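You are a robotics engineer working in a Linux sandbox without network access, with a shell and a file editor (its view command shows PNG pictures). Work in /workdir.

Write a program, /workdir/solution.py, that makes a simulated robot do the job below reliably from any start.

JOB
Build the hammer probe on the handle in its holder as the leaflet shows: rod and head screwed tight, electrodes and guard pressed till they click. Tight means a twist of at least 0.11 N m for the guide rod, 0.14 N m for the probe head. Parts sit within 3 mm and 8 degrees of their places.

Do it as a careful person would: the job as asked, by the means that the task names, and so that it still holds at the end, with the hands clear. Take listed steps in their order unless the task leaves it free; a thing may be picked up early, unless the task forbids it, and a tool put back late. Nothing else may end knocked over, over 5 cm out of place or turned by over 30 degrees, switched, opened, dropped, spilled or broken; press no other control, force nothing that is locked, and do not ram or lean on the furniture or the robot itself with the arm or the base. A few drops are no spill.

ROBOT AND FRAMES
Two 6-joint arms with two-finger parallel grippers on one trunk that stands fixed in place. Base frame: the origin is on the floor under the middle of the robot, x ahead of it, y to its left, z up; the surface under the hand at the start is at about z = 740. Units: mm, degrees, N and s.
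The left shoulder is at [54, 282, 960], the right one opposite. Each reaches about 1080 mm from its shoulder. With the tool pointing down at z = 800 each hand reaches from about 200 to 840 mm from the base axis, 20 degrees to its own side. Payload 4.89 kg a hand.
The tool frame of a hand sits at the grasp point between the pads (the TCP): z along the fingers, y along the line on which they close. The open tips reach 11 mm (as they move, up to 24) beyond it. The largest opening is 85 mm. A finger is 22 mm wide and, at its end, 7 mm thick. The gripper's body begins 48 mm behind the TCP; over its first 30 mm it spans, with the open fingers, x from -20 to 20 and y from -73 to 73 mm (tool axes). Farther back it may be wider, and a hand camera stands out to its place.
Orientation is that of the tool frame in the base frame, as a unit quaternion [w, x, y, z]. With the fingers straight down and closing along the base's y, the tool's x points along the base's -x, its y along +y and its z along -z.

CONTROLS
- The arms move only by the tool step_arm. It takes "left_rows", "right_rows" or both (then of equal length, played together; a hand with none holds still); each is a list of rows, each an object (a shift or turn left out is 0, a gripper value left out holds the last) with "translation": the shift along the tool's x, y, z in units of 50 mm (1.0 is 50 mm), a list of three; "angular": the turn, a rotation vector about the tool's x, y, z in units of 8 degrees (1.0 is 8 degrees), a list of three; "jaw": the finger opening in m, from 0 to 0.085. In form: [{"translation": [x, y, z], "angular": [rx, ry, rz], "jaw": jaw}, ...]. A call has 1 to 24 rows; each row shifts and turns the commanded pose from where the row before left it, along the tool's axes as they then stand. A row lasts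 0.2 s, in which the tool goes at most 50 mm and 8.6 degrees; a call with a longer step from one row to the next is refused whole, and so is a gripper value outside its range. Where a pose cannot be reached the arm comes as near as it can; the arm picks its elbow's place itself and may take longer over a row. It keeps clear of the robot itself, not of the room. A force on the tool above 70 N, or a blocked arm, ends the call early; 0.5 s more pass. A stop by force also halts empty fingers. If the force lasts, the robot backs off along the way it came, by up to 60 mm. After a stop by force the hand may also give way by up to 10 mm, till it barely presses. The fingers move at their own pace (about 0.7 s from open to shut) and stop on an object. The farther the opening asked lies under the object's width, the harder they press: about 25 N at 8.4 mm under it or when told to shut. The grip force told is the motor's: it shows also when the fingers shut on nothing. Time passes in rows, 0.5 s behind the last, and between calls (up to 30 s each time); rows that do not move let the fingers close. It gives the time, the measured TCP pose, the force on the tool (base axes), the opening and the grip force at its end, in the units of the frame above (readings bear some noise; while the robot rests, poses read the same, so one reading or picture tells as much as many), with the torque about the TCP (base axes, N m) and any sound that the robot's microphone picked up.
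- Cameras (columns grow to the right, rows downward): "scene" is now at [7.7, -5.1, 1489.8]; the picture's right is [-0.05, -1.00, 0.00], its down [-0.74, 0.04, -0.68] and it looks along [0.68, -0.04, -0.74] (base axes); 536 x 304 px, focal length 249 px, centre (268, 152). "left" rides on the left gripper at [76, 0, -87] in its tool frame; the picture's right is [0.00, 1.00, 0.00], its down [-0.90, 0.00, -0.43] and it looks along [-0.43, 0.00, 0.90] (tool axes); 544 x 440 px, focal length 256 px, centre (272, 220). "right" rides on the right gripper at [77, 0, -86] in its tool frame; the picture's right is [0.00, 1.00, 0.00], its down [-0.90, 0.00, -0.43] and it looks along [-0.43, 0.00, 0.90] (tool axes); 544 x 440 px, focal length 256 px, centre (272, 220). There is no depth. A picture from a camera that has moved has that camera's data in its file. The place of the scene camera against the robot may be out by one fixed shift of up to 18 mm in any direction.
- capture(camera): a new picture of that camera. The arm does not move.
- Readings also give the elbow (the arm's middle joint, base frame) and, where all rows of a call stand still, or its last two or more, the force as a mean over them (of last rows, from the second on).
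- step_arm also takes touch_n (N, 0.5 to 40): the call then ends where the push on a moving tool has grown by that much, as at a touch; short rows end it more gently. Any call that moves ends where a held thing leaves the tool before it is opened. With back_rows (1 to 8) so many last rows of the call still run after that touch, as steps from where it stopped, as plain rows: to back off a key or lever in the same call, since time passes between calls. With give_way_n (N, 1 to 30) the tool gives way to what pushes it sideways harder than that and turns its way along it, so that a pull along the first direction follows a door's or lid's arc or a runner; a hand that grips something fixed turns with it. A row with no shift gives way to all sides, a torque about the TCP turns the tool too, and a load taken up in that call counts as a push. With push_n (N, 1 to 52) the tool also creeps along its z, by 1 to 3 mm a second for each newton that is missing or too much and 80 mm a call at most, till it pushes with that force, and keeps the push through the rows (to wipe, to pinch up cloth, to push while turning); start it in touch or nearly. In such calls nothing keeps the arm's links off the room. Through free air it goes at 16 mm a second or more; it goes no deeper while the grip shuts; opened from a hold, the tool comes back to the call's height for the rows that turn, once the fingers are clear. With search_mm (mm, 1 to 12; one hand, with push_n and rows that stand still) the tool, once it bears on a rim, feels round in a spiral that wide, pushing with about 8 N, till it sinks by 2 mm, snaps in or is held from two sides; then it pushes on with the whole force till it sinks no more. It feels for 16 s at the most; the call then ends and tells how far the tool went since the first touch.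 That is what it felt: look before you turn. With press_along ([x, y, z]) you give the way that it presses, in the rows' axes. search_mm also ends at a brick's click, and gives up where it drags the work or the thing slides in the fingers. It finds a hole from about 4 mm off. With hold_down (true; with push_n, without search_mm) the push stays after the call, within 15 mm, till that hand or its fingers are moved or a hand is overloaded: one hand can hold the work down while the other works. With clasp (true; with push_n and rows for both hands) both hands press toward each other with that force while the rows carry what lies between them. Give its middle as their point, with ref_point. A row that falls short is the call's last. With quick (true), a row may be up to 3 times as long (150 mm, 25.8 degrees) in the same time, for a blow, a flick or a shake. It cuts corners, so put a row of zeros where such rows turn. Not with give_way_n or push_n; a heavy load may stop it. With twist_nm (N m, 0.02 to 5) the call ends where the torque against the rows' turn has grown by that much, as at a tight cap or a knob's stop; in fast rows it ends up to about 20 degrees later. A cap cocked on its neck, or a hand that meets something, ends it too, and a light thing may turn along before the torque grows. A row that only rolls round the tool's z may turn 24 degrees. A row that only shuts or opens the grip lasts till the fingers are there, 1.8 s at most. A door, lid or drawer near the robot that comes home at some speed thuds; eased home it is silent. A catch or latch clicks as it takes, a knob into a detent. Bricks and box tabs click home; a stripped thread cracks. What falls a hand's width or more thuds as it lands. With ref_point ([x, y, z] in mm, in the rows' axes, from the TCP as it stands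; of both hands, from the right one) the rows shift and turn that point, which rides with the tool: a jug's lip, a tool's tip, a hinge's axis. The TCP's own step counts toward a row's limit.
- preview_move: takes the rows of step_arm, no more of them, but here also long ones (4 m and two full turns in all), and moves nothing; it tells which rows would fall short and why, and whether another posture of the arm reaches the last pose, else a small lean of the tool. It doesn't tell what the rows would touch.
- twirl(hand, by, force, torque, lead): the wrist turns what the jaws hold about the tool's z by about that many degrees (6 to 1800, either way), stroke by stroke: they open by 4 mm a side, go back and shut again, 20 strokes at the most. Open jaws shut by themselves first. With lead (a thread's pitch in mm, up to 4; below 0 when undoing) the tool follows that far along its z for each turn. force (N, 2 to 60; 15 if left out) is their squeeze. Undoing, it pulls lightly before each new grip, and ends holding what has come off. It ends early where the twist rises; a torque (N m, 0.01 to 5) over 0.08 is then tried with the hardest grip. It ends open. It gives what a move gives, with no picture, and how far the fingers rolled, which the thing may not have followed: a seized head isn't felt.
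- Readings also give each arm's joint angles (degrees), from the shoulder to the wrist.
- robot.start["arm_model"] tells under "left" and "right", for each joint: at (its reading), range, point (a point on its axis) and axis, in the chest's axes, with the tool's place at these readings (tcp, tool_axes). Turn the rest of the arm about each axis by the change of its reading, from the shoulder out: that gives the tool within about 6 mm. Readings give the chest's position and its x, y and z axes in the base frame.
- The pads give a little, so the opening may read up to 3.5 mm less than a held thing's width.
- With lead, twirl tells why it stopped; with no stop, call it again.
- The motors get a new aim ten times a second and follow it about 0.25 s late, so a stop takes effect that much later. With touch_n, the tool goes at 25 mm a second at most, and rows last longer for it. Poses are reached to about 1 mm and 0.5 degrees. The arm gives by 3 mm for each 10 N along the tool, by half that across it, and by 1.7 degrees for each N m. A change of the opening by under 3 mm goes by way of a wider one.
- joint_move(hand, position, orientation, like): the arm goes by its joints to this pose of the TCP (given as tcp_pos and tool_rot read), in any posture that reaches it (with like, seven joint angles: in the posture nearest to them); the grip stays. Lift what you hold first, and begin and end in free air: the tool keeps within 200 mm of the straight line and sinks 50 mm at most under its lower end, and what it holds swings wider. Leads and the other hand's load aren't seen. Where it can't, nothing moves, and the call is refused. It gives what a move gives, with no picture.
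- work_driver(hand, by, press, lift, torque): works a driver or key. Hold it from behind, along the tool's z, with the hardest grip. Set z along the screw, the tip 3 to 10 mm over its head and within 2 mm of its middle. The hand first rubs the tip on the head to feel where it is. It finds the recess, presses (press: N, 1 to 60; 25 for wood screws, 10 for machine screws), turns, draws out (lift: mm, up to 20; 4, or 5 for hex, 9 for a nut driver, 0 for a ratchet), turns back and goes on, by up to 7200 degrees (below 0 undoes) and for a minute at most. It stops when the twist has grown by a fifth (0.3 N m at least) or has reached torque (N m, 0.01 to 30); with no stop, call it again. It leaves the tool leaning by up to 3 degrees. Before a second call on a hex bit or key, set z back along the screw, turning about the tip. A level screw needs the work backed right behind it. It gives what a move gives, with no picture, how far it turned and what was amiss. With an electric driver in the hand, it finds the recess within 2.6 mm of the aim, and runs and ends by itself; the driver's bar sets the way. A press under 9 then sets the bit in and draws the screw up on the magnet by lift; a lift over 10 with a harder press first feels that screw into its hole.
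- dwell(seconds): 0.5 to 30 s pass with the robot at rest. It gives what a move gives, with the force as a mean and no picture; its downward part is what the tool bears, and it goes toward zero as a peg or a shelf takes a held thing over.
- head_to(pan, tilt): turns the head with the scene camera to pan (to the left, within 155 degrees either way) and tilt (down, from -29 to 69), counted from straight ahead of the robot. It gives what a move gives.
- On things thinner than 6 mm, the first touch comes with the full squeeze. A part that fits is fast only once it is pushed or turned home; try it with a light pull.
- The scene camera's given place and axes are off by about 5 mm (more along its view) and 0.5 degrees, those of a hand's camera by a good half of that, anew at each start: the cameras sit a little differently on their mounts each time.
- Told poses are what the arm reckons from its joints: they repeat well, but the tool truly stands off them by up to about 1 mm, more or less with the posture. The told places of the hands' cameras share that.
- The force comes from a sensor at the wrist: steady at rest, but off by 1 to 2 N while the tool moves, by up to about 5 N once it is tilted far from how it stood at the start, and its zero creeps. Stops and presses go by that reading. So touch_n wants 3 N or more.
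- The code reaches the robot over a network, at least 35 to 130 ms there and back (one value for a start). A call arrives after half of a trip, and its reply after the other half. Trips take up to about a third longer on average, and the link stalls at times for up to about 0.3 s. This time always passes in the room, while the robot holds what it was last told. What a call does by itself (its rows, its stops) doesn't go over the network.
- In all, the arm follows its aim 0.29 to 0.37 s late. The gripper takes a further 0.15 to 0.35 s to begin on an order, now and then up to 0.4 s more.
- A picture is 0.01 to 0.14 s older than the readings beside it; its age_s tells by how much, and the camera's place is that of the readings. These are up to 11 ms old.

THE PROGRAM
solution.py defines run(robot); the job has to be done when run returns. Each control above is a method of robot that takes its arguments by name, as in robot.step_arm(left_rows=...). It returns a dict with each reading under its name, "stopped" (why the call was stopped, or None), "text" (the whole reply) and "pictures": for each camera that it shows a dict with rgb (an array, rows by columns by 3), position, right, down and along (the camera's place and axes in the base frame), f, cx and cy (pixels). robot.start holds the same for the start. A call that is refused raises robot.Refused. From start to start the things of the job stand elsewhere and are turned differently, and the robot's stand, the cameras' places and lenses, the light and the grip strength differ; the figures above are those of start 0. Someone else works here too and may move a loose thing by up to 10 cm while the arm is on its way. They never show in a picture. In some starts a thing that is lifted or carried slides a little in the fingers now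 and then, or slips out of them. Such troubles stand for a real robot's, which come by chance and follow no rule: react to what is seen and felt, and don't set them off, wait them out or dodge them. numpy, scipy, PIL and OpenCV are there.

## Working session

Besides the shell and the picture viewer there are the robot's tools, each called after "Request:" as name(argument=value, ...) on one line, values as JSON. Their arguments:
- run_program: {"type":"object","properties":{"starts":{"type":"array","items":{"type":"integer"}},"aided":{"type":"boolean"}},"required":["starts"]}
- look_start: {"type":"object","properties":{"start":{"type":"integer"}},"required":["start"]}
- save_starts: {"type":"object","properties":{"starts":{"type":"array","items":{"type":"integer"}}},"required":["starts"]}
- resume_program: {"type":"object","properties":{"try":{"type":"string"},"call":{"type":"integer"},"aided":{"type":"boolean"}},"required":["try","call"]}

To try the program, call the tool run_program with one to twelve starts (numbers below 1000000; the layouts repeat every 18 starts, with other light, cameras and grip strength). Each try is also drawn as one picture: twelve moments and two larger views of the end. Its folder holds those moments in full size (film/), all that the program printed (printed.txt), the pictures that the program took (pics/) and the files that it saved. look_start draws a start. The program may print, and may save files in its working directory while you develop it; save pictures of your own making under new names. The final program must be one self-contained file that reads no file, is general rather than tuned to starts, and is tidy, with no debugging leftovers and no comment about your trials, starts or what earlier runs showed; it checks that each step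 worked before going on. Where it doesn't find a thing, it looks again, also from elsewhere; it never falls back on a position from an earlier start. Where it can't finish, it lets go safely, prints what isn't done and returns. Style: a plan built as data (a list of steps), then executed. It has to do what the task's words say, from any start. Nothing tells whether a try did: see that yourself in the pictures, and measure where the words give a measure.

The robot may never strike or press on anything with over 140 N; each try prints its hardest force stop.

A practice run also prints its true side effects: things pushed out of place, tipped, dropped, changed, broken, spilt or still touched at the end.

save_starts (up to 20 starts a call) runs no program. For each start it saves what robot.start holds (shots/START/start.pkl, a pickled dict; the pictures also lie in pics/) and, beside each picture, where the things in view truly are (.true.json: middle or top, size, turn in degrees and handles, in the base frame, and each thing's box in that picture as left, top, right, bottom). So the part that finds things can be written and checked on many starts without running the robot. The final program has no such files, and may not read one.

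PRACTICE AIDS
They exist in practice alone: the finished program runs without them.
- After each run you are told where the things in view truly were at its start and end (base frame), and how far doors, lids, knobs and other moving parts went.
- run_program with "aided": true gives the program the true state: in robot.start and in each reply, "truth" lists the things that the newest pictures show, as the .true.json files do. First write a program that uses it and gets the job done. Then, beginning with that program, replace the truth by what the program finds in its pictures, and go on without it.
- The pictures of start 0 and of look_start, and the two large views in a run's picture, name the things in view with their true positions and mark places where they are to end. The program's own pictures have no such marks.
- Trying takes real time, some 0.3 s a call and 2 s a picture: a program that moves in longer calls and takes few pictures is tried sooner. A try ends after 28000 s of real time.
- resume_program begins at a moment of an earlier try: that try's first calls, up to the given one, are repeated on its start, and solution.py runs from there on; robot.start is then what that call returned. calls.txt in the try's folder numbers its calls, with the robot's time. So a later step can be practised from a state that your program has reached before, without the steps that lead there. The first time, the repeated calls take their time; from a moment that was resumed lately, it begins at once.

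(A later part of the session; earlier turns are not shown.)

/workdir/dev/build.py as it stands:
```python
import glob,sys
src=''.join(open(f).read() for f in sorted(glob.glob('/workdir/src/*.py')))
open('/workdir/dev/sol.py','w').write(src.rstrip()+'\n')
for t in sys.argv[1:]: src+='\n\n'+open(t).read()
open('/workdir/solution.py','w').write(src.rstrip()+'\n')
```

Request:
run_program(starts=[0,2,3,5,7,8,9,12,13,15,17,29], aided=true)

```text
start 0: the program ran to its end; ended at 102 s after 70 calls; force stops 0; side effects: none; picture: runs/017_start0/film.png
truly, at the start (base frame, mm): rubber buffer middle [520.0, 53.0, 755.0], turned -22.0 degrees; rubber buffer middle [744.0, -243.0, 755.0], turned -27.0 degrees; slide weight middle [783.0, 93.0, 780.0], turned 144.0 degrees; guide rod middle [589.0, 193.0, 771.0], turned 0.0 degrees; probe head middle [763.0, 162.0, 763.0], turned 96.0 degrees; electrode middle [800.0, 27.0, 771.0], turned 33.0 degrees; electrode middle [588.0, -78.0, 771.0], turned 41.0 degrees; electrode guard middle [864.0, 56.0, 774.0], turned -30.0 degrees; folded teal t-shirt middle [623.0, -408.0, 771.0], turned -89.0 degrees; folded teal t-shirt middle [617.0, -403.0, 750.0], turned -91.0 degrees; probe handle middle [710.0, 30.0, 788.0], turned -90.0 degrees; red long-sleeved top middle [750.0, 448.0, 768.0], its own corners (two of the hem, then the upper outer ends) [[763.0, 364.0, 744.0], [719.0, 373.0, 741.0], [677.0, 452.0, 755.0], [748.0, 508.0, 755.0]], the middle of its top edge [669.0, 469.0, 753.0], 15% lying open; hammer probe parts board middle [680.0, 30.0, 761.0], turned -90.0 degrees; yellow t-shirt middle [843.0, -395.0, 769.0], its own corners (two of the hem, then the upper outer ends) [[892.0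, -415.0, 742.0], [826.0, -410.0, 741.0], [758.0, -416.0, 741.0], [909.0, -357.0, 741.0]], the middle of its top edge [789.0, -380.0, 762.0], 20% lying open
truly, at the end (base frame, mm): rubber buffer middle [520.0, 53.0, 755.0], turned -22.0 degrees; rubber buffer middle [744.0, -243.0, 755.0], turned -27.0 degrees; slide weight middle [783.0, 93.0, 780.0], turned 144.0 degrees; guide rod middle [589.0, 193.0, 771.0], turned 0.0 degrees; probe head middle [763.0, 162.0, 763.0], turned 96.0 degrees; electrode middle [800.0, 27.0, 771.0], turned 33.0 degrees; electrode middle [588.0, -78.0, 771.0], turned 41.0 degrees; electrode guard middle [864.0, 56.0, 774.0], turned -30.0 degrees; folded teal t-shirt middle [623.0, -408.0, 771.0], turned -89.0 degrees; folded teal t-shirt middle [617.0, -403.0, 750.0], turned -91.0 degrees; red long-sleeved top middle [750.0, 448.0, 768.0], its own corners (two of the hem, then the upper outer ends) [[763.0, 364.0, 744.0], [719.0, 373.0, 741.0], [677.0, 452.0, 755.0], [748.0, 508.0, 755.0]], the middle of its top edge [669.0, 469.0, 753.0], 15% lying open; yellow t-shirt middle [843.0, -395.0, 769.0], its own corners (two of the hem, then the upper outer ends) [[892.0, -415.0, 742.0], [826.0, -410.0, 741.0], [758.0, -416.0, 741.0], [909.0, -357.0, 741.0]], the middle of its top edge [789.0, -380.0, 762.0], 20% lying open
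sim 101.9 real 240 cpu 3 32

start 2: the program ran to its end; ended at 91 s after 68 calls; force stops 0; side effects: none; picture: runs/017_start2/film.png
truly, at the start (base frame, mm): rubber buffer middle [682.0, 262.0, 755.0], turned 149.0 degrees; rubber buffer middle [836.0, -27.0, 755.0], turned 33.0 degrees; slide weight middle [598.0, 37.0, 780.0], turned 86.0 degrees; guide rod middle [589.0, 243.0, 771.0], turned 0.0 degrees; probe head middle [740.0, -97.0, 763.0], turned -4.0 degrees; electrode middle [556.0, -114.0, 771.0], turned 146.0 degrees; electrode middle [569.0, -56.0, 771.0], turned 111.0 degrees; electrode guard middle [498.0, -112.0, 775.0], turned 82.0 degrees; red long-sleeved top middle [750.0, 498.0, 768.0], its own corners (two of the hem, then the upper outer ends) [[763.0, 414.0, 744.0], [719.0, 423.0, 741.0], [677.0, 502.0, 755.0], [748.0, 558.0, 755.0]], the middle of its top edge [669.0, 519.0, 753.0], 15% lying open; folded teal t-shirt middle [623.0, -358.0, 771.0], turned -89.0 degrees; folded teal t-shirt middle [617.0, -352.0, 750.0], turned -91.0 degrees; probe handle middle [710.0, 80.0, 788.0], turned -90.0 degrees
truly, at the end (base frame, mm): rubber buffer middle [682.0, 262.0, 755.0], turned 149.0 degrees; slide weight middle [598.0, 37.0, 780.0], turned 86.0 degrees; guide rod middle [589.0, 243.0, 771.0], turned 0.0 degrees; probe head middle [740.0, -97.0, 763.0], turned -4.0 degrees; electrode middle [556.0, -114.0, 771.0], turned 146.0 degrees; electrode middle [569.0, -56.0, 771.0], turned 111.0 degrees; electrode guard middle [498.0, -112.0, 775.0], turned 82.0 degrees; folded teal t-shirt middle [623.0, -358.0, 771.0], turned -89.0 degrees; folded teal t-shirt middle [617.0, -352.0, 750.0], turned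 -91.0 degrees; red long-sleeved top middle [750.0, 498.0, 768.0], its own corners (two of the hem, then the upper outer ends) [[763.0, 414.0, 744.0], [719.0, 423.0, 741.0], [677.0, 502.0, 755.0], [748.0, 558.0, 755.0]], the middle of its top edge [669.0, 519.0, 753.0], 15% lying open; probe handle middle [710.0, 80.0, 788.0], turned -90.0 degrees; yellow t-shirt middle [844.0, -345.0, 769.0], its own corners (two of the hem, then the upper outer ends) [[892.0, -365.0, 742.0], [826.0, -359.0, 741.0], [758.0, -365.0, 741.0], [909.0, -307.0, 741.0]], the middle of its top edge [789.0, -330.0, 762.0], 20% lying open
sim 90.7 real 218 cpu 2 32

start 3: the program ran to its end; ended at 97 s after 68 calls; force stops 0; side effects: none; picture: runs/017_start3/film.png
truly, at the start (base frame, mm): rubber buffer middle [672.0, -22.0, 755.0], turned -80.0 degrees; rubber buffer middle [846.0, 23.0, 755.0], turned -104.0 degrees; slide weight middle [729.0, 170.0, 780.0], turned 110.0 degrees; guide rod middle [589.0, 43.0, 771.0], turned 0.0 degrees; probe head middle [885.0, -207.0, 754.0], turned 131.0 degrees; electrode middle [726.0, -420.0, 771.0], turned 103.0 degrees; electrode middle [792.0, -151.0, 771.0], turned -33.0 degrees; electrode guard middle [612.0, -158.0, 777.0], turned 145.0 degrees; red long-sleeved top middle [750.0, 298.0, 768.0], its own corners (two of the hem, then the upper outer ends) [[763.0, 214.0, 744.0], [719.0, 223.0, 741.0], [677.0, 302.0, 755.0], [748.0, 358.0, 755.0]], the middle of its top edge [669.0, 319.0, 753.0], 15% lying open; probe handle middle [710.0, -120.0, 788.0], turned -90.0 degrees; hammer probe parts board middle [680.0, -120.0, 761.0], turned -90.0 degrees; folded teal t-shirt middle [623.0, -558.0, 771.0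], turned -89.0 degrees; folded teal t-shirt middle [616.0, -553.0, 750.0], turned -91.0 degrees; yellow t-shirt middle [843.0, -545.0, 769.0], its own corners (two of the hem, then the upper outer ends) [[892.0, -565.0, 742.0], [826.0, -560.0, 741.0], [758.0, -566.0, 741.0], [909.0, -507.0, 741.0]], the middle of its top edge [789.0, -530.0, 762.0], 20% lying open
truly, at the end (base frame, mm): rubber buffer middle [672.0, -22.0, 755.0], turned -80.0 degrees; rubber buffer middle [846.0, 23.0, 755.0], turned -104.0 degrees; slide weight middle [729.0, 170.0, 780.0], turned 110.0 degrees; guide rod middle [589.0, 43.0, 771.0], turned 0.0 degrees; probe head middle [885.0, -207.0, 754.0], turned 131.0 degrees; electrode middle [726.0, -420.0, 771.0], turned 103.0 degrees; electrode guard middle [612.0, -158.0, 777.0], turned 145.0 degrees; folded teal t-shirt middle [623.0, -558.0, 771.0], turned -89.0 degrees; folded teal t-shirt middle [616.0, -553.0, 750.0], turned -91.0 degrees; red long-sleeved top middle [750.0, 298.0, 768.0], its own corners (two of the hem, then the upper outer ends) [[763.0, 214.0, 744.0], [719.0, 223.0, 741.0], [677.0, 302.0, 755.0], [748.0, 358.0, 755.0]], the middle of its top edge [669.0, 319.0, 753.0], 15% lying open; probe handle middle [710.0, -120.0, 788.0], turned -90.0 degrees; hammer probe parts board middle [680.0, -120.0, 761.0], turned -90.0 degrees
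no calibration view left 240 (30, 60)
sim 97.2 real 207 cpu 2 31

start 5: the program ran to its end; ended at 96 s after 65 calls; force stops 0; side effects: none; picture: runs/017_start5/film.png
truly, at the start (base frame, mm): rubber buffer middle [595.0, 14.0, 755.0], turned 179.0 degrees; rubber buffer middle [575.0, -219.0, 755.0], turned -139.0 degrees; slide weight middle [933.0, 116.0, 771.0], turned 40.0 degrees; guide rod middle [639.0, 143.0, 771.0], turned 0.0 degrees; probe head middle [771.0, -172.0, 763.0], turned 89.0 degrees; electrode middle [657.0, -295.0, 771.0], turned 81.0 degrees; electrode guard middle [627.0, -154.0, 777.0], turned 144.0 degrees; folded teal t-shirt middle [673.0, -458.0, 771.0], turned -89.0 degrees; folded teal t-shirt middle [666.0, -453.0, 750.0], turned -91.0 degrees; yellow t-shirt middle [893.0, -445.0, 769.0], its own corners (two of the hem, then the upper outer ends) [[942.0, -465.0, 742.0], [876.0, -460.0, 741.0], [808.0, -466.0, 741.0], [959.0, -407.0, 741.0]], the middle of its top edge [839.0, -430.0, 762.0], 20% lying open; probe handle middle [760.0, -20.0, 788.0], turned -90.0 degrees
truly, at the end (base frame, mm): rubber buffer middle [595.0, 14.0, 755.0], turned 179.0 degrees; rubber buffer middle [575.0, -219.0, 755.0], turned -139.0 degrees; slide weight middle [933.0, 116.0, 771.0], turned 40.0 degrees; guide rod middle [639.0, 143.0, 771.0], turned 0.0 degrees; probe head middle [771.0, -172.0, 763.0], turned 89.0 degrees; electrode middle [897.0, -85.0, 771.0], turned 21.0 degrees; electrode middle [657.0, -295.0, 771.0], turned 81.0 degrees; electrode guard middle [627.0, -154.0, 777.0], turned 144.0 degrees; folded teal t-shirt middle [673.0, -458.0, 771.0], turned -89.0 degrees; folded teal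 t-shirt middle [666.0, -453.0, 750.0], turned -91.0 degrees; red long-sleeved top middle [800.0, 398.0, 768.0], its own corners (two of the hem, then the upper outer ends) [[813.0, 314.0, 744.0], [769.0, 323.0, 741.0], [727.0, 402.0, 755.0], [798.0, 458.0, 755.0]], the middle of its top edge [719.0, 419.0, 753.0], 15% lying open
no calibration view left 240 (30, 60)
no calibration view right 240 (30, 60)
sim 96.0 real 191 cpu 2 30

start 7: the program ran to its end; ended at 93 s after 69 calls; force stops 0; side effects: none; picture: runs/017_start7/film.png
truly, at the start (base frame, mm): rubber buffer middle [857.0, -148.0, 752.0], turned -23.0 degrees; rubber buffer middle [819.0, -291.0, 755.0], turned -60.0 degrees; slide weight middle [530.0, 59.0, 780.0], turned -121.0 degrees; guide rod middle [589.0, 143.0, 771.0], turned 0.0 degrees; probe head middle [841.0, -24.0, 763.0], turned 160.0 degrees; electrode middle [501.0, -110.0, 762.0], turned 78.0 degrees; electrode middle [603.0, -99.0, 771.0], turned 157.0 degrees; electrode guard middle [757.0, -208.0, 777.0], turned 30.0 degrees; folded teal t-shirt middle [623.0, -458.0, 771.0], turned -89.0 degrees; red long-sleeved top middle [750.0, 398.0, 768.0], its own corners (two of the hem, then the upper outer ends) [[763.0, 314.0, 744.0], [719.0, 323.0, 741.0], [677.0, 402.0, 755.0], [748.0, 458.0, 755.0]], the middle of its top edge [669.0, 419.0, 753.0], 15% lying open; folded teal t-shirt middle [616.0, -453.0, 750.0], turned -91.0 degrees; probe handle middle [710.0, -20.0, 788.0], turned -90.0 degrees; hammer probe parts board middle [680.0, -20.0, 761.0], turned -90.0 degrees
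truly, at the end (base frame, mm): rubber buffer middle [819.0, -291.0, 755.0], turned -60.0 degrees; slide weight middle [530.0, 59.0, 780.0], turned -121.0 degrees; guide rod middle [589.0, 143.0, 771.0], turned 0.0 degrees; probe head middle [841.0, -24.0, 763.0], turned 160.0 degrees; electrode middle [501.0, -110.0, 762.0], turned 78.0 degrees; electrode middle [603.0, -99.0, 771.0], turned 157.0 degrees; electrode guard middle [757.0, -208.0, 777.0], turned 30.0 degrees; folded teal t-shirt middle [623.0, -458.0, 771.0], turned -89.0 degrees; folded teal t-shirt middle [616.0, -453.0, 750.0], turned -91.0 degrees; red long-sleeved top middle [750.0, 398.0, 768.0], its own corners (two of the hem, then the upper outer ends) [[763.0, 314.0, 744.0], [719.0, 323.0, 741.0], [677.0, 402.0, 755.0], [748.0, 458.0, 755.0]], the middle of its top edge [669.0, 419.0, 753.0], 15% lying open
sim 92.9 real 189 cpu 2 32

start 8: the program ran to its end; ended at 97 s after 66 calls; force stops 0; side effects: none; picture: runs/017_start8/film.png
truly, at the start (base frame, mm): rubber buffer middle [708.0, 155.0, 755.0], turned 78.0 degrees; rubber buffer middle [675.0, -352.0, 755.0], turned -41.0 degrees; slide weight middle [822.0, 161.0, 780.0], turned -56.0 degrees; guide rod middle [639.0, 93.0, 771.0], turned 0.0 degrees; probe head middle [542.0, -150.0, 760.0], turned -102.0 degrees; electrode middle [799.0, -160.0, 771.0], turned 123.0 degrees; electrode middle [657.0, -166.0, 771.0], turned 65.0 degrees; electrode guard middle [666.0, -25.0, 777.0], turned 14.0 degrees; red long-sleeved top middle [800.0, 348.0, 768.0], its own corners (two of the hem, then the upper outer ends) [[813.0, 264.0, 744.0], [769.0, 273.0, 741.0], [727.0, 352.0, 755.0], [798.0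, 408.0, 755.0]], the middle of its top edge [719.0, 369.0, 753.0], 15% lying open; probe handle middle [760.0, -70.0, 788.0], turned -90.0 degrees; folded teal t-shirt middle [673.0, -508.0, 771.0], turned -89.0 degrees; folded teal t-shirt middle [666.0, -503.0, 750.0], turned -91.0 degrees; hammer probe parts board middle [730.0, -70.0, 761.0], turned -90.0 degrees
truly, at the end (base frame, mm): rubber buffer middle [708.0, 155.0, 755.0], turned 78.0 degrees; rubber buffer middle [675.0, -352.0, 755.0], turned -41.0 degrees; slide weight middle [822.0, 161.0, 780.0], turned -56.0 degrees; guide rod middle [639.0, 93.0, 771.0], turned 0.0 degrees; probe head middle [542.0, -150.0, 760.0], turned -102.0 degrees; electrode middle [657.0, -166.0, 771.0], turned 65.0 degrees; electrode guard middle [666.0, -25.0, 777.0], turned 14.0 degrees; folded teal t-shirt middle [673.0, -508.0, 771.0], turned -89.0 degrees; folded teal t-shirt middle [666.0, -503.0, 750.0], turned -91.0 degrees; red long-sleeved top middle [800.0, 348.0, 768.0], its own corners (two of the hem, then the upper outer ends) [[813.0, 264.0, 744.0], [769.0, 273.0, 741.0], [727.0, 352.0, 755.0], [798.0, 408.0, 755.0]], the middle of its top edge [719.0, 369.0, 753.0], 15% lying open
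no calibration view left 240 (30, 60)
sim 96.6 real 225 cpu 2 31

start 9: the program ran to its end; ended at 97 s after 68 calls; force stops 0; side effects: none; picture: runs/017_start9/film.png
truly, at the start (base frame, mm): rubber buffer middle [506.0, 33.0, 753.0], turned -56.0 degrees; rubber buffer middle [525.0, -213.0, 755.0], turned -60.0 degrees; slide weight middle [683.0, 150.0, 780.0], turned -40.0 degrees; guide rod middle [589.0, 93.0, 771.0], turned 0.0 degrees; probe head middle [828.0, -127.0, 763.0], turned -164.0 degrees; electrode middle [825.0, -306.0, 771.0], turned 31.0 degrees; electrode middle [524.0, -150.0, 771.0], turned -130.0 degrees; electrode guard middle [758.0, -357.0, 777.0], turned -107.0 degrees; folded teal t-shirt middle [623.0, -508.0, 771.0], turned -89.0 degrees; folded teal t-shirt middle [616.0, -503.0, 750.0], turned -91.0 degrees; red long-sleeved top middle [750.0, 348.0, 768.0], its own corners (two of the hem, then the upper outer ends) [[763.0, 264.0, 744.0], [719.0, 273.0, 741.0], [677.0, 352.0, 755.0], [748.0, 408.0, 755.0]], the middle of its top edge [669.0, 369.0, 753.0], 15% lying open; probe handle middle [710.0, -70.0, 788.0], turned -90.0 degrees; hammer probe parts board middle [680.0, -70.0, 761.0], turned -90.0 degrees; yellow t-shirt middle [843.0, -495.0, 769.0], its own corners (two of the hem, then the upper outer ends) [[892.0, -515.0, 742.0], [826.0, -510.0, 741.0], [758.0, -516.0, 741.0], [909.0, -457.0, 741.0]], the middle of its top edge [789.0, -480.0, 762.0], 20% lying open
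truly, at the end (base frame, mm): rubber buffer middle [506.0, 33.0, 753.0], turned -56.0 degrees; rubber buffer middle [525.0, -213.0, 755.0], turned -60.0 degrees; slide weight middle [683.0, 150.0, 780.0], turned -40.0 degrees; guide rod middle [589.0, 93.0, 771.0], turned 0.0 degrees; probe head middle [828.0, -127.0, 763.0], turned -164.0 degrees; electrode middle [825.0, -306.0, 771.0], turned 31.0 degrees; electrode middle [524.0, -150.0, 771.0], turned -130.0 degrees; electrode guard middle [758.0, -357.0, 777.0], turned -107.0 degrees; folded teal t-shirt middle [623.0, -508.0, 771.0], turned -89.0 degrees; folded teal t-shirt middle [616.0, -503.0, 750.0], turned -91.0 degrees; red long-sleeved top middle [750.0, 348.0, 768.0], its own corners (two of the hem, then the upper outer ends) [[763.0, 264.0, 744.0], [719.0, 273.0, 741.0], [677.0, 352.0, 755.0], [748.0, 408.0, 755.0]], the middle of its top edge [669.0, 369.0, 753.0], 15% lying open
sim 97.3 real 211 cpu 2 32

start 12: the program ran to its end; ended at 95 s after 69 calls; force stops 0; side effects: none; picture: runs/017_start12/film.png
truly, at the start (base frame, mm): rubber buffer middle [519.0, 185.0, 755.0], turned 141.0 degrees; rubber buffer middle [790.0, 91.0, 755.0], turned 146.0 degrees; slide weight middle [599.0, 6.0, 780.0], turned 151.0 degrees; guide rod middle [589.0, 243.0, 771.0], turned 0.0 degrees; probe head middle [857.0, -164.0, 762.0], turned -97.0 degrees; electrode middle [562.0, 52.0, 771.0], turned 100.0 degrees; electrode middle [696.0, 149.0, 771.0], turned -162.0 degrees; electrode guard middle [815.0, 15.0, 777.0], turned 71.0 degrees; folded teal t-shirt middle [623.0, -358.0, 771.0], turned -89.0 degrees; folded teal t-shirt middle [617.0, -353.0, 750.0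], turned -91.0 degrees; red long-sleeved top middle [750.0, 498.0, 768.0], its own corners (two of the hem, then the upper outer ends) [[763.0, 414.0, 744.0], [719.0, 423.0, 741.0], [677.0, 502.0, 755.0], [748.0, 558.0, 755.0]], the middle of its top edge [669.0, 519.0, 753.0], 15% lying open; probe handle middle [710.0, 80.0, 788.0], turned -90.0 degrees; hammer probe parts board middle [680.0, 80.0, 761.0], turned -90.0 degrees; yellow t-shirt middle [843.0, -345.0, 769.0], its own corners (two of the hem, then the upper outer ends) [[892.0, -365.0, 742.0], [826.0, -360.0, 741.0], [758.0, -366.0, 741.0], [909.0, -307.0, 741.0]], the middle of its top edge [789.0, -330.0, 762.0], 20% lying open
truly, at the end (base frame, mm): rubber buffer middle [519.0, 185.0, 755.0], turned 141.0 degrees; rubber buffer middle [790.0, 91.0, 755.0], turned 146.0 degrees; slide weight middle [599.0, 6.0, 780.0], turned 151.0 degrees; guide rod middle [589.0, 243.0, 771.0], turned 0.0 degrees; probe head middle [857.0, -164.0, 762.0], turned -97.0 degrees; electrode middle [696.0, 149.0, 771.0], turned -162.0 degrees; electrode guard middle [815.0, 15.0, 777.0], turned 71.0 degrees; folded teal t-shirt middle [623.0, -358.0, 771.0], turned -89.0 degrees; folded teal t-shirt middle [617.0, -353.0, 750.0], turned -91.0 degrees; red long-sleeved top middle [750.0, 498.0, 768.0], its own corners (two of the hem, then the upper outer ends) [[763.0, 414.0, 744.0], [719.0, 423.0, 741.0], [677.0, 502.0, 755.0], [748.0, 558.0, 755.0]], the middle of its top edge [669.0, 519.0, 753.0], 15% lying open; yellow t-shirt middle [843.0, -345.0, 769.0], its own corners (two of the hem, then the upper outer ends) [[892.0, -365.0, 742.0], [826.0, -360.0, 741.0], [758.0, -366.0, 741.0], [909.0, -307.0,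 741.0]], the middle of its top edge [789.0, -330.0, 762.0], 20% lying open; probe handle middle [710.0, 80.0, 788.0], turned -90.0 degrees
sim 95.1 real 202 cpu 2 32

start 13: the program ran to its end; ended at 92 s after 68 calls; force stops 0; side effects: none; picture: runs/017_start13/film.png
truly, at the start (base frame, mm): rubber buffer middle [722.0, -80.0, 755.0], turned 160.0 degrees; rubber buffer middle [826.0, 176.0, 755.0], turned 138.0 degrees; slide weight middle [764.0, 237.0, 780.0], turned -68.0 degrees; guide rod middle [589.0, 143.0, 771.0], turned 0.0 degrees; probe head middle [500.0, 38.0, 761.0], turned 70.0 degrees; electrode middle [672.0, 7.0, 771.0], turned -97.0 degrees; electrode middle [627.0, -126.0, 771.0], turned 134.0 degrees; electrode guard middle [598.0, -182.0, 777.0], turned -12.0 degrees; probe handle middle [710.0, -20.0, 788.0], turned -90.0 degrees; red long-sleeved top middle [750.0, 398.0, 768.0], its own corners (two of the hem, then the upper outer ends) [[763.0, 314.0, 744.0], [719.0, 323.0, 741.0], [677.0, 402.0, 755.0], [748.0, 458.0, 755.0]], the middle of its top edge [669.0, 419.0, 753.0], 15% lying open; hammer probe parts board middle [680.0, -20.0, 761.0], turned -90.0 degrees; folded teal t-shirt middle [623.0, -458.0, 771.0], turned -89.0 degrees; folded teal t-shirt middle [616.0, -453.0, 750.0], turned -91.0 degrees
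truly, at the end (base frame, mm): rubber buffer middle [722.0, -80.0, 755.0], turned 160.0 degrees; rubber buffer middle [826.0, 176.0, 755.0], turned 138.0 degrees; slide weight middle [679.0, 249.0, 780.0], turned -68.0 degrees; guide rod middle [589.0, 143.0, 771.0], turned 0.0 degrees; probe head middle [500.0, 38.0, 761.0], turned 70.0 degrees; electrode middle [672.0, 7.0, 771.0], turned -97.0 degrees; electrode middle [627.0, -126.0, 771.0], turned 134.0 degrees; electrode guard middle [598.0, -182.0, 777.0], turned -12.0 degrees; folded teal t-shirt middle [623.0, -458.0, 771.0], turned -89.0 degrees; folded teal t-shirt middle [616.0, -453.0, 750.0], turned -91.0 degrees; red long-sleeved top middle [750.0, 398.0, 768.0], its own corners (two of the hem, then the upper outer ends) [[763.0, 314.0, 744.0], [719.0, 323.0, 741.0], [677.0, 402.0, 755.0], [748.0, 458.0, 755.0]], the middle of its top edge [669.0, 419.0, 753.0], 15% lying open
sim 92.2 real 197 cpu 2 32

start 15: the program ran to its end; ended at 95 s after 66 calls; force stops 0; side effects: none; picture: runs/017_start15/film.png
truly, at the start (base frame, mm): rubber buffer middle [862.0, -45.0, 755.0], turned -50.0 degrees; rubber buffer middle [573.0, 42.0, 755.0], turned 58.0 degrees; slide weight middle [686.0, 76.0, 780.0], turned -94.0 degrees; guide rod middle [639.0, 143.0, 771.0], turned 0.0 degrees; probe head middle [916.0, 98.0, 760.0], turned 50.0 degrees; electrode middle [687.0, -197.0, 771.0], turned -116.0 degrees; electrode middle [551.0, -17.0, 762.0], turned 105.0 degrees; electrode guard middle [879.0, -144.0, 777.0], turned 126.0 degrees; probe handle middle [760.0, -20.0, 788.0], turned -90.0 degrees; hammer probe parts board middle [730.0, -20.0, 761.0], turned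 -90.0 degrees; folded teal t-shirt middle [673.0, -458.0, 771.0], turned -89.0 degrees; folded teal t-shirt middle [666.0, -453.0, 750.0], turned -91.0 degrees; red long-sleeved top middle [800.0, 398.0, 768.0], its own corners (two of the hem, then the upper outer ends) [[813.0, 314.0, 744.0], [769.0, 323.0, 741.0], [727.0, 402.0, 755.0], [798.0, 458.0, 755.0]], the middle of its top edge [719.0, 419.0, 753.0], 15% lying open
truly, at the end (base frame, mm): rubber buffer middle [862.0, -45.0, 755.0], turned -50.0 degrees; rubber buffer middle [573.0, 42.0, 755.0], turned 58.0 degrees; slide weight middle [686.0, 76.0, 780.0], turned -94.0 degrees; guide rod middle [639.0, 143.0, 771.0], turned 0.0 degrees; probe head middle [916.0, 98.0, 760.0], turned 50.0 degrees; electrode middle [551.0, -17.0, 762.0], turned 105.0 degrees; electrode guard middle [879.0, -144.0, 777.0], turned 126.0 degrees; folded teal t-shirt middle [673.0, -458.0, 771.0], turned -89.0 degrees; folded teal t-shirt middle [666.0, -453.0, 750.0], turned -91.0 degrees; red long-sleeved top middle [800.0, 398.0, 768.0], its own corners (two of the hem, then the upper outer ends) [[813.0, 314.0, 744.0], [769.0, 323.0, 741.0], [727.0, 402.0, 755.0], [798.0, 458.0, 755.0]], the middle of its top edge [719.0, 419.0, 753.0], 15% lying open
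no calibration view left 240 (30, 60)
no calibration view right 240 (30, 60)
sim 95.0 real 203 cpu 2 30

start 17: the program ran to its end; ended at 96 s after 68 calls; force stops 0; side effects: none; picture: runs/017_start17/film.png
truly, at the start (base frame, mm): rubber buffer middle [604.0, 20.0, 755.0], turned -118.0 degrees; rubber buffer middle [503.0, -33.0, 752.0], turned -95.0 degrees; slide weight middle [648.0, 343.0, 780.0], turned -147.0 degrees; guide rod middle [589.0, 293.0, 771.0], turned 0.0 degrees; probe head middle [789.0, 74.0, 763.0], turned 45.0 degrees; electrode middle [841.0, -29.0, 771.0], turned 57.0 degrees; electrode middle [493.0, 211.0, 762.0], turned -28.0 degrees; electrode guard middle [673.0, 204.0, 777.0], turned 30.0 degrees; folded teal t-shirt middle [623.0, -308.0, 771.0], turned -89.0 degrees; folded teal t-shirt middle [617.0, -302.0, 750.0], turned -91.0 degrees; probe handle middle [710.0, 130.0, 788.0], turned -90.0 degrees
truly, at the end (base frame, mm): rubber buffer middle [604.0, 20.0, 755.0], turned -118.0 degrees; rubber buffer middle [503.0, -33.0, 752.0], turned -95.0 degrees; slide weight middle [648.0, 343.0, 780.0], turned -147.0 degrees; guide rod middle [589.0, 293.0, 771.0], turned 0.0 degrees; probe head middle [789.0, 74.0, 763.0], turned 45.0 degrees; electrode middle [841.0, -29.0, 771.0], turned 57.0 degrees; electrode guard middle [673.0, 204.0, 777.0], turned 30.0 degrees; folded teal t-shirt middle [623.0, -308.0, 771.0], turned -89.0 degrees; folded teal t-shirt middle [617.0, -302.0, 750.0], turned -91.0 degrees; red long-sleeved top middle [750.0, 548.0, 768.0], its own corners (two of the hem, then the upper outer ends) [[763.0, 464.0, 744.0], [719.0, 473.0, 741.0], [677.0, 552.0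, 755.0], [748.0, 608.0, 755.0]], the middle of its top edge [669.0, 569.0, 753.0], 15% lying open; probe handle middle [710.0, 130.0, 788.0], turned -90.0 degrees; hammer probe parts board middle [680.0, 130.0, 761.0], turned -90.0 degrees
no calibration view right 240 (30, 60)
sim 96.3 real 214 cpu 2 31

start 29: the program ran to its end; ended at 96 s after 68 calls; force stops 0; side effects: none; picture: runs/017_start29/film.png
truly, at the start (base frame, mm): rubber buffer middle [696.0, 200.0, 755.0], turned 28.0 degrees; rubber buffer middle [656.0, -86.0, 755.0], turned -76.0 degrees; slide weight middle [593.0, 297.0, 780.0], turned -75.0 degrees; guide rod middle [589.0, 193.0, 771.0], turned 0.0 degrees; probe head middle [720.0, -37.0, 763.0], turned -21.0 degrees; electrode middle [646.0, -33.0, 771.0], turned 168.0 degrees; electrode middle [596.0, 17.0, 771.0], turned -123.0 degrees; electrode guard middle [741.0, -230.0, 777.0], turned 140.0 degrees; red long-sleeved top middle [750.0, 448.0, 768.0], its own corners (two of the hem, then the upper outer ends) [[763.0, 364.0, 744.0], [719.0, 373.0, 741.0], [677.0, 452.0, 755.0], [748.0, 508.0, 755.0]], the middle of its top edge [669.0, 469.0, 753.0], 15% lying open; probe handle middle [710.0, 30.0, 788.0], turned -90.0 degrees; hammer probe parts board middle [680.0, 30.0, 761.0], turned -90.0 degrees
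truly, at the end (base frame, mm): rubber buffer middle [656.0, -86.0, 755.0], turned -76.0 degrees; slide weight middle [593.0, 297.0, 780.0], turned -75.0 degrees; guide rod middle [589.0, 193.0, 771.0], turned 0.0 degrees; probe head middle [720.0, -37.0, 763.0], turned -21.0 degrees; electrode middle [646.0, -33.0, 771.0], turned 168.0 degrees; electrode middle [596.0, 17.0, 771.0], turned -123.0 degrees; electrode guard middle [741.0, -230.0, 777.0], turned 140.0 degrees; folded teal t-shirt middle [623.0, -408.0, 771.0], turned -89.0 degrees; folded teal t-shirt middle [617.0, -402.0, 750.0], turned -91.0 degrees; red long-sleeved top middle [750.0, 448.0, 768.0], its own corners (two of the hem, then the upper outer ends) [[763.0, 364.0, 744.0], [719.0, 373.0, 741.0], [677.0, 452.0, 755.0], [748.0, 508.0, 755.0]], the middle of its top edge [669.0, 469.0, 753.0], 15% lying open; yellow t-shirt middle [844.0, -395.0, 769.0], its own corners (two of the hem, then the upper outer ends) [[892.0, -415.0, 742.0], [826.0, -409.0, 741.0], [758.0, -415.0, 741.0], [909.0, -357.0, 741.0]], the middle of its top edge [789.0, -380.0, 762.0], 20% lying open
sim 95.8 real 225 cpu 3 32
```

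```bash
cd /workdir
cat > dev/data.py <<'E'
import pickle,glob,cv2,numpy as np,sys
sys.path.insert(0,'/workdir/dev')
from sol import *
STARTS=[0,2,3,5,7,8,9,12,13,15,17,29]
class FR: pass
def load(s,run='017'):
    d=pickle.load(open(f'/workdir/runs/{run}_start{s}/shots.pkl','rb'))
    for x in d['shots']: x['pic']['rgb']=cv2.imdecode(x['pic']['rgb'],1)
    return d
def mont(ims,cols,out='/tmp/m.png'):
    h=max(i.shape[0] for i in ims);w=max(i.shape[1] for i in ims)
    W=np.zeros((h*((len(ims)+cols-1)//cols),w*cols,3),np.uint8)
    for k,i in enumerate(ims): W[k//cols*h:k//cols*h+i.shape[0],k%cols*w:k%cols*w+i.shape[1]]=i
    cv2.imwrite(out,W[:,:,::-1])
E
python dev/build.py && cd dev && python - <<'E'
from data import *
ims=[]
for s in STARTS:
    d=load(s); ims.append(d['shots'][[1,3,0,2][len(ims)%4]]['pic']['rgb'][:380])
mont(ims,3)
E
```

```text
(no output)
```

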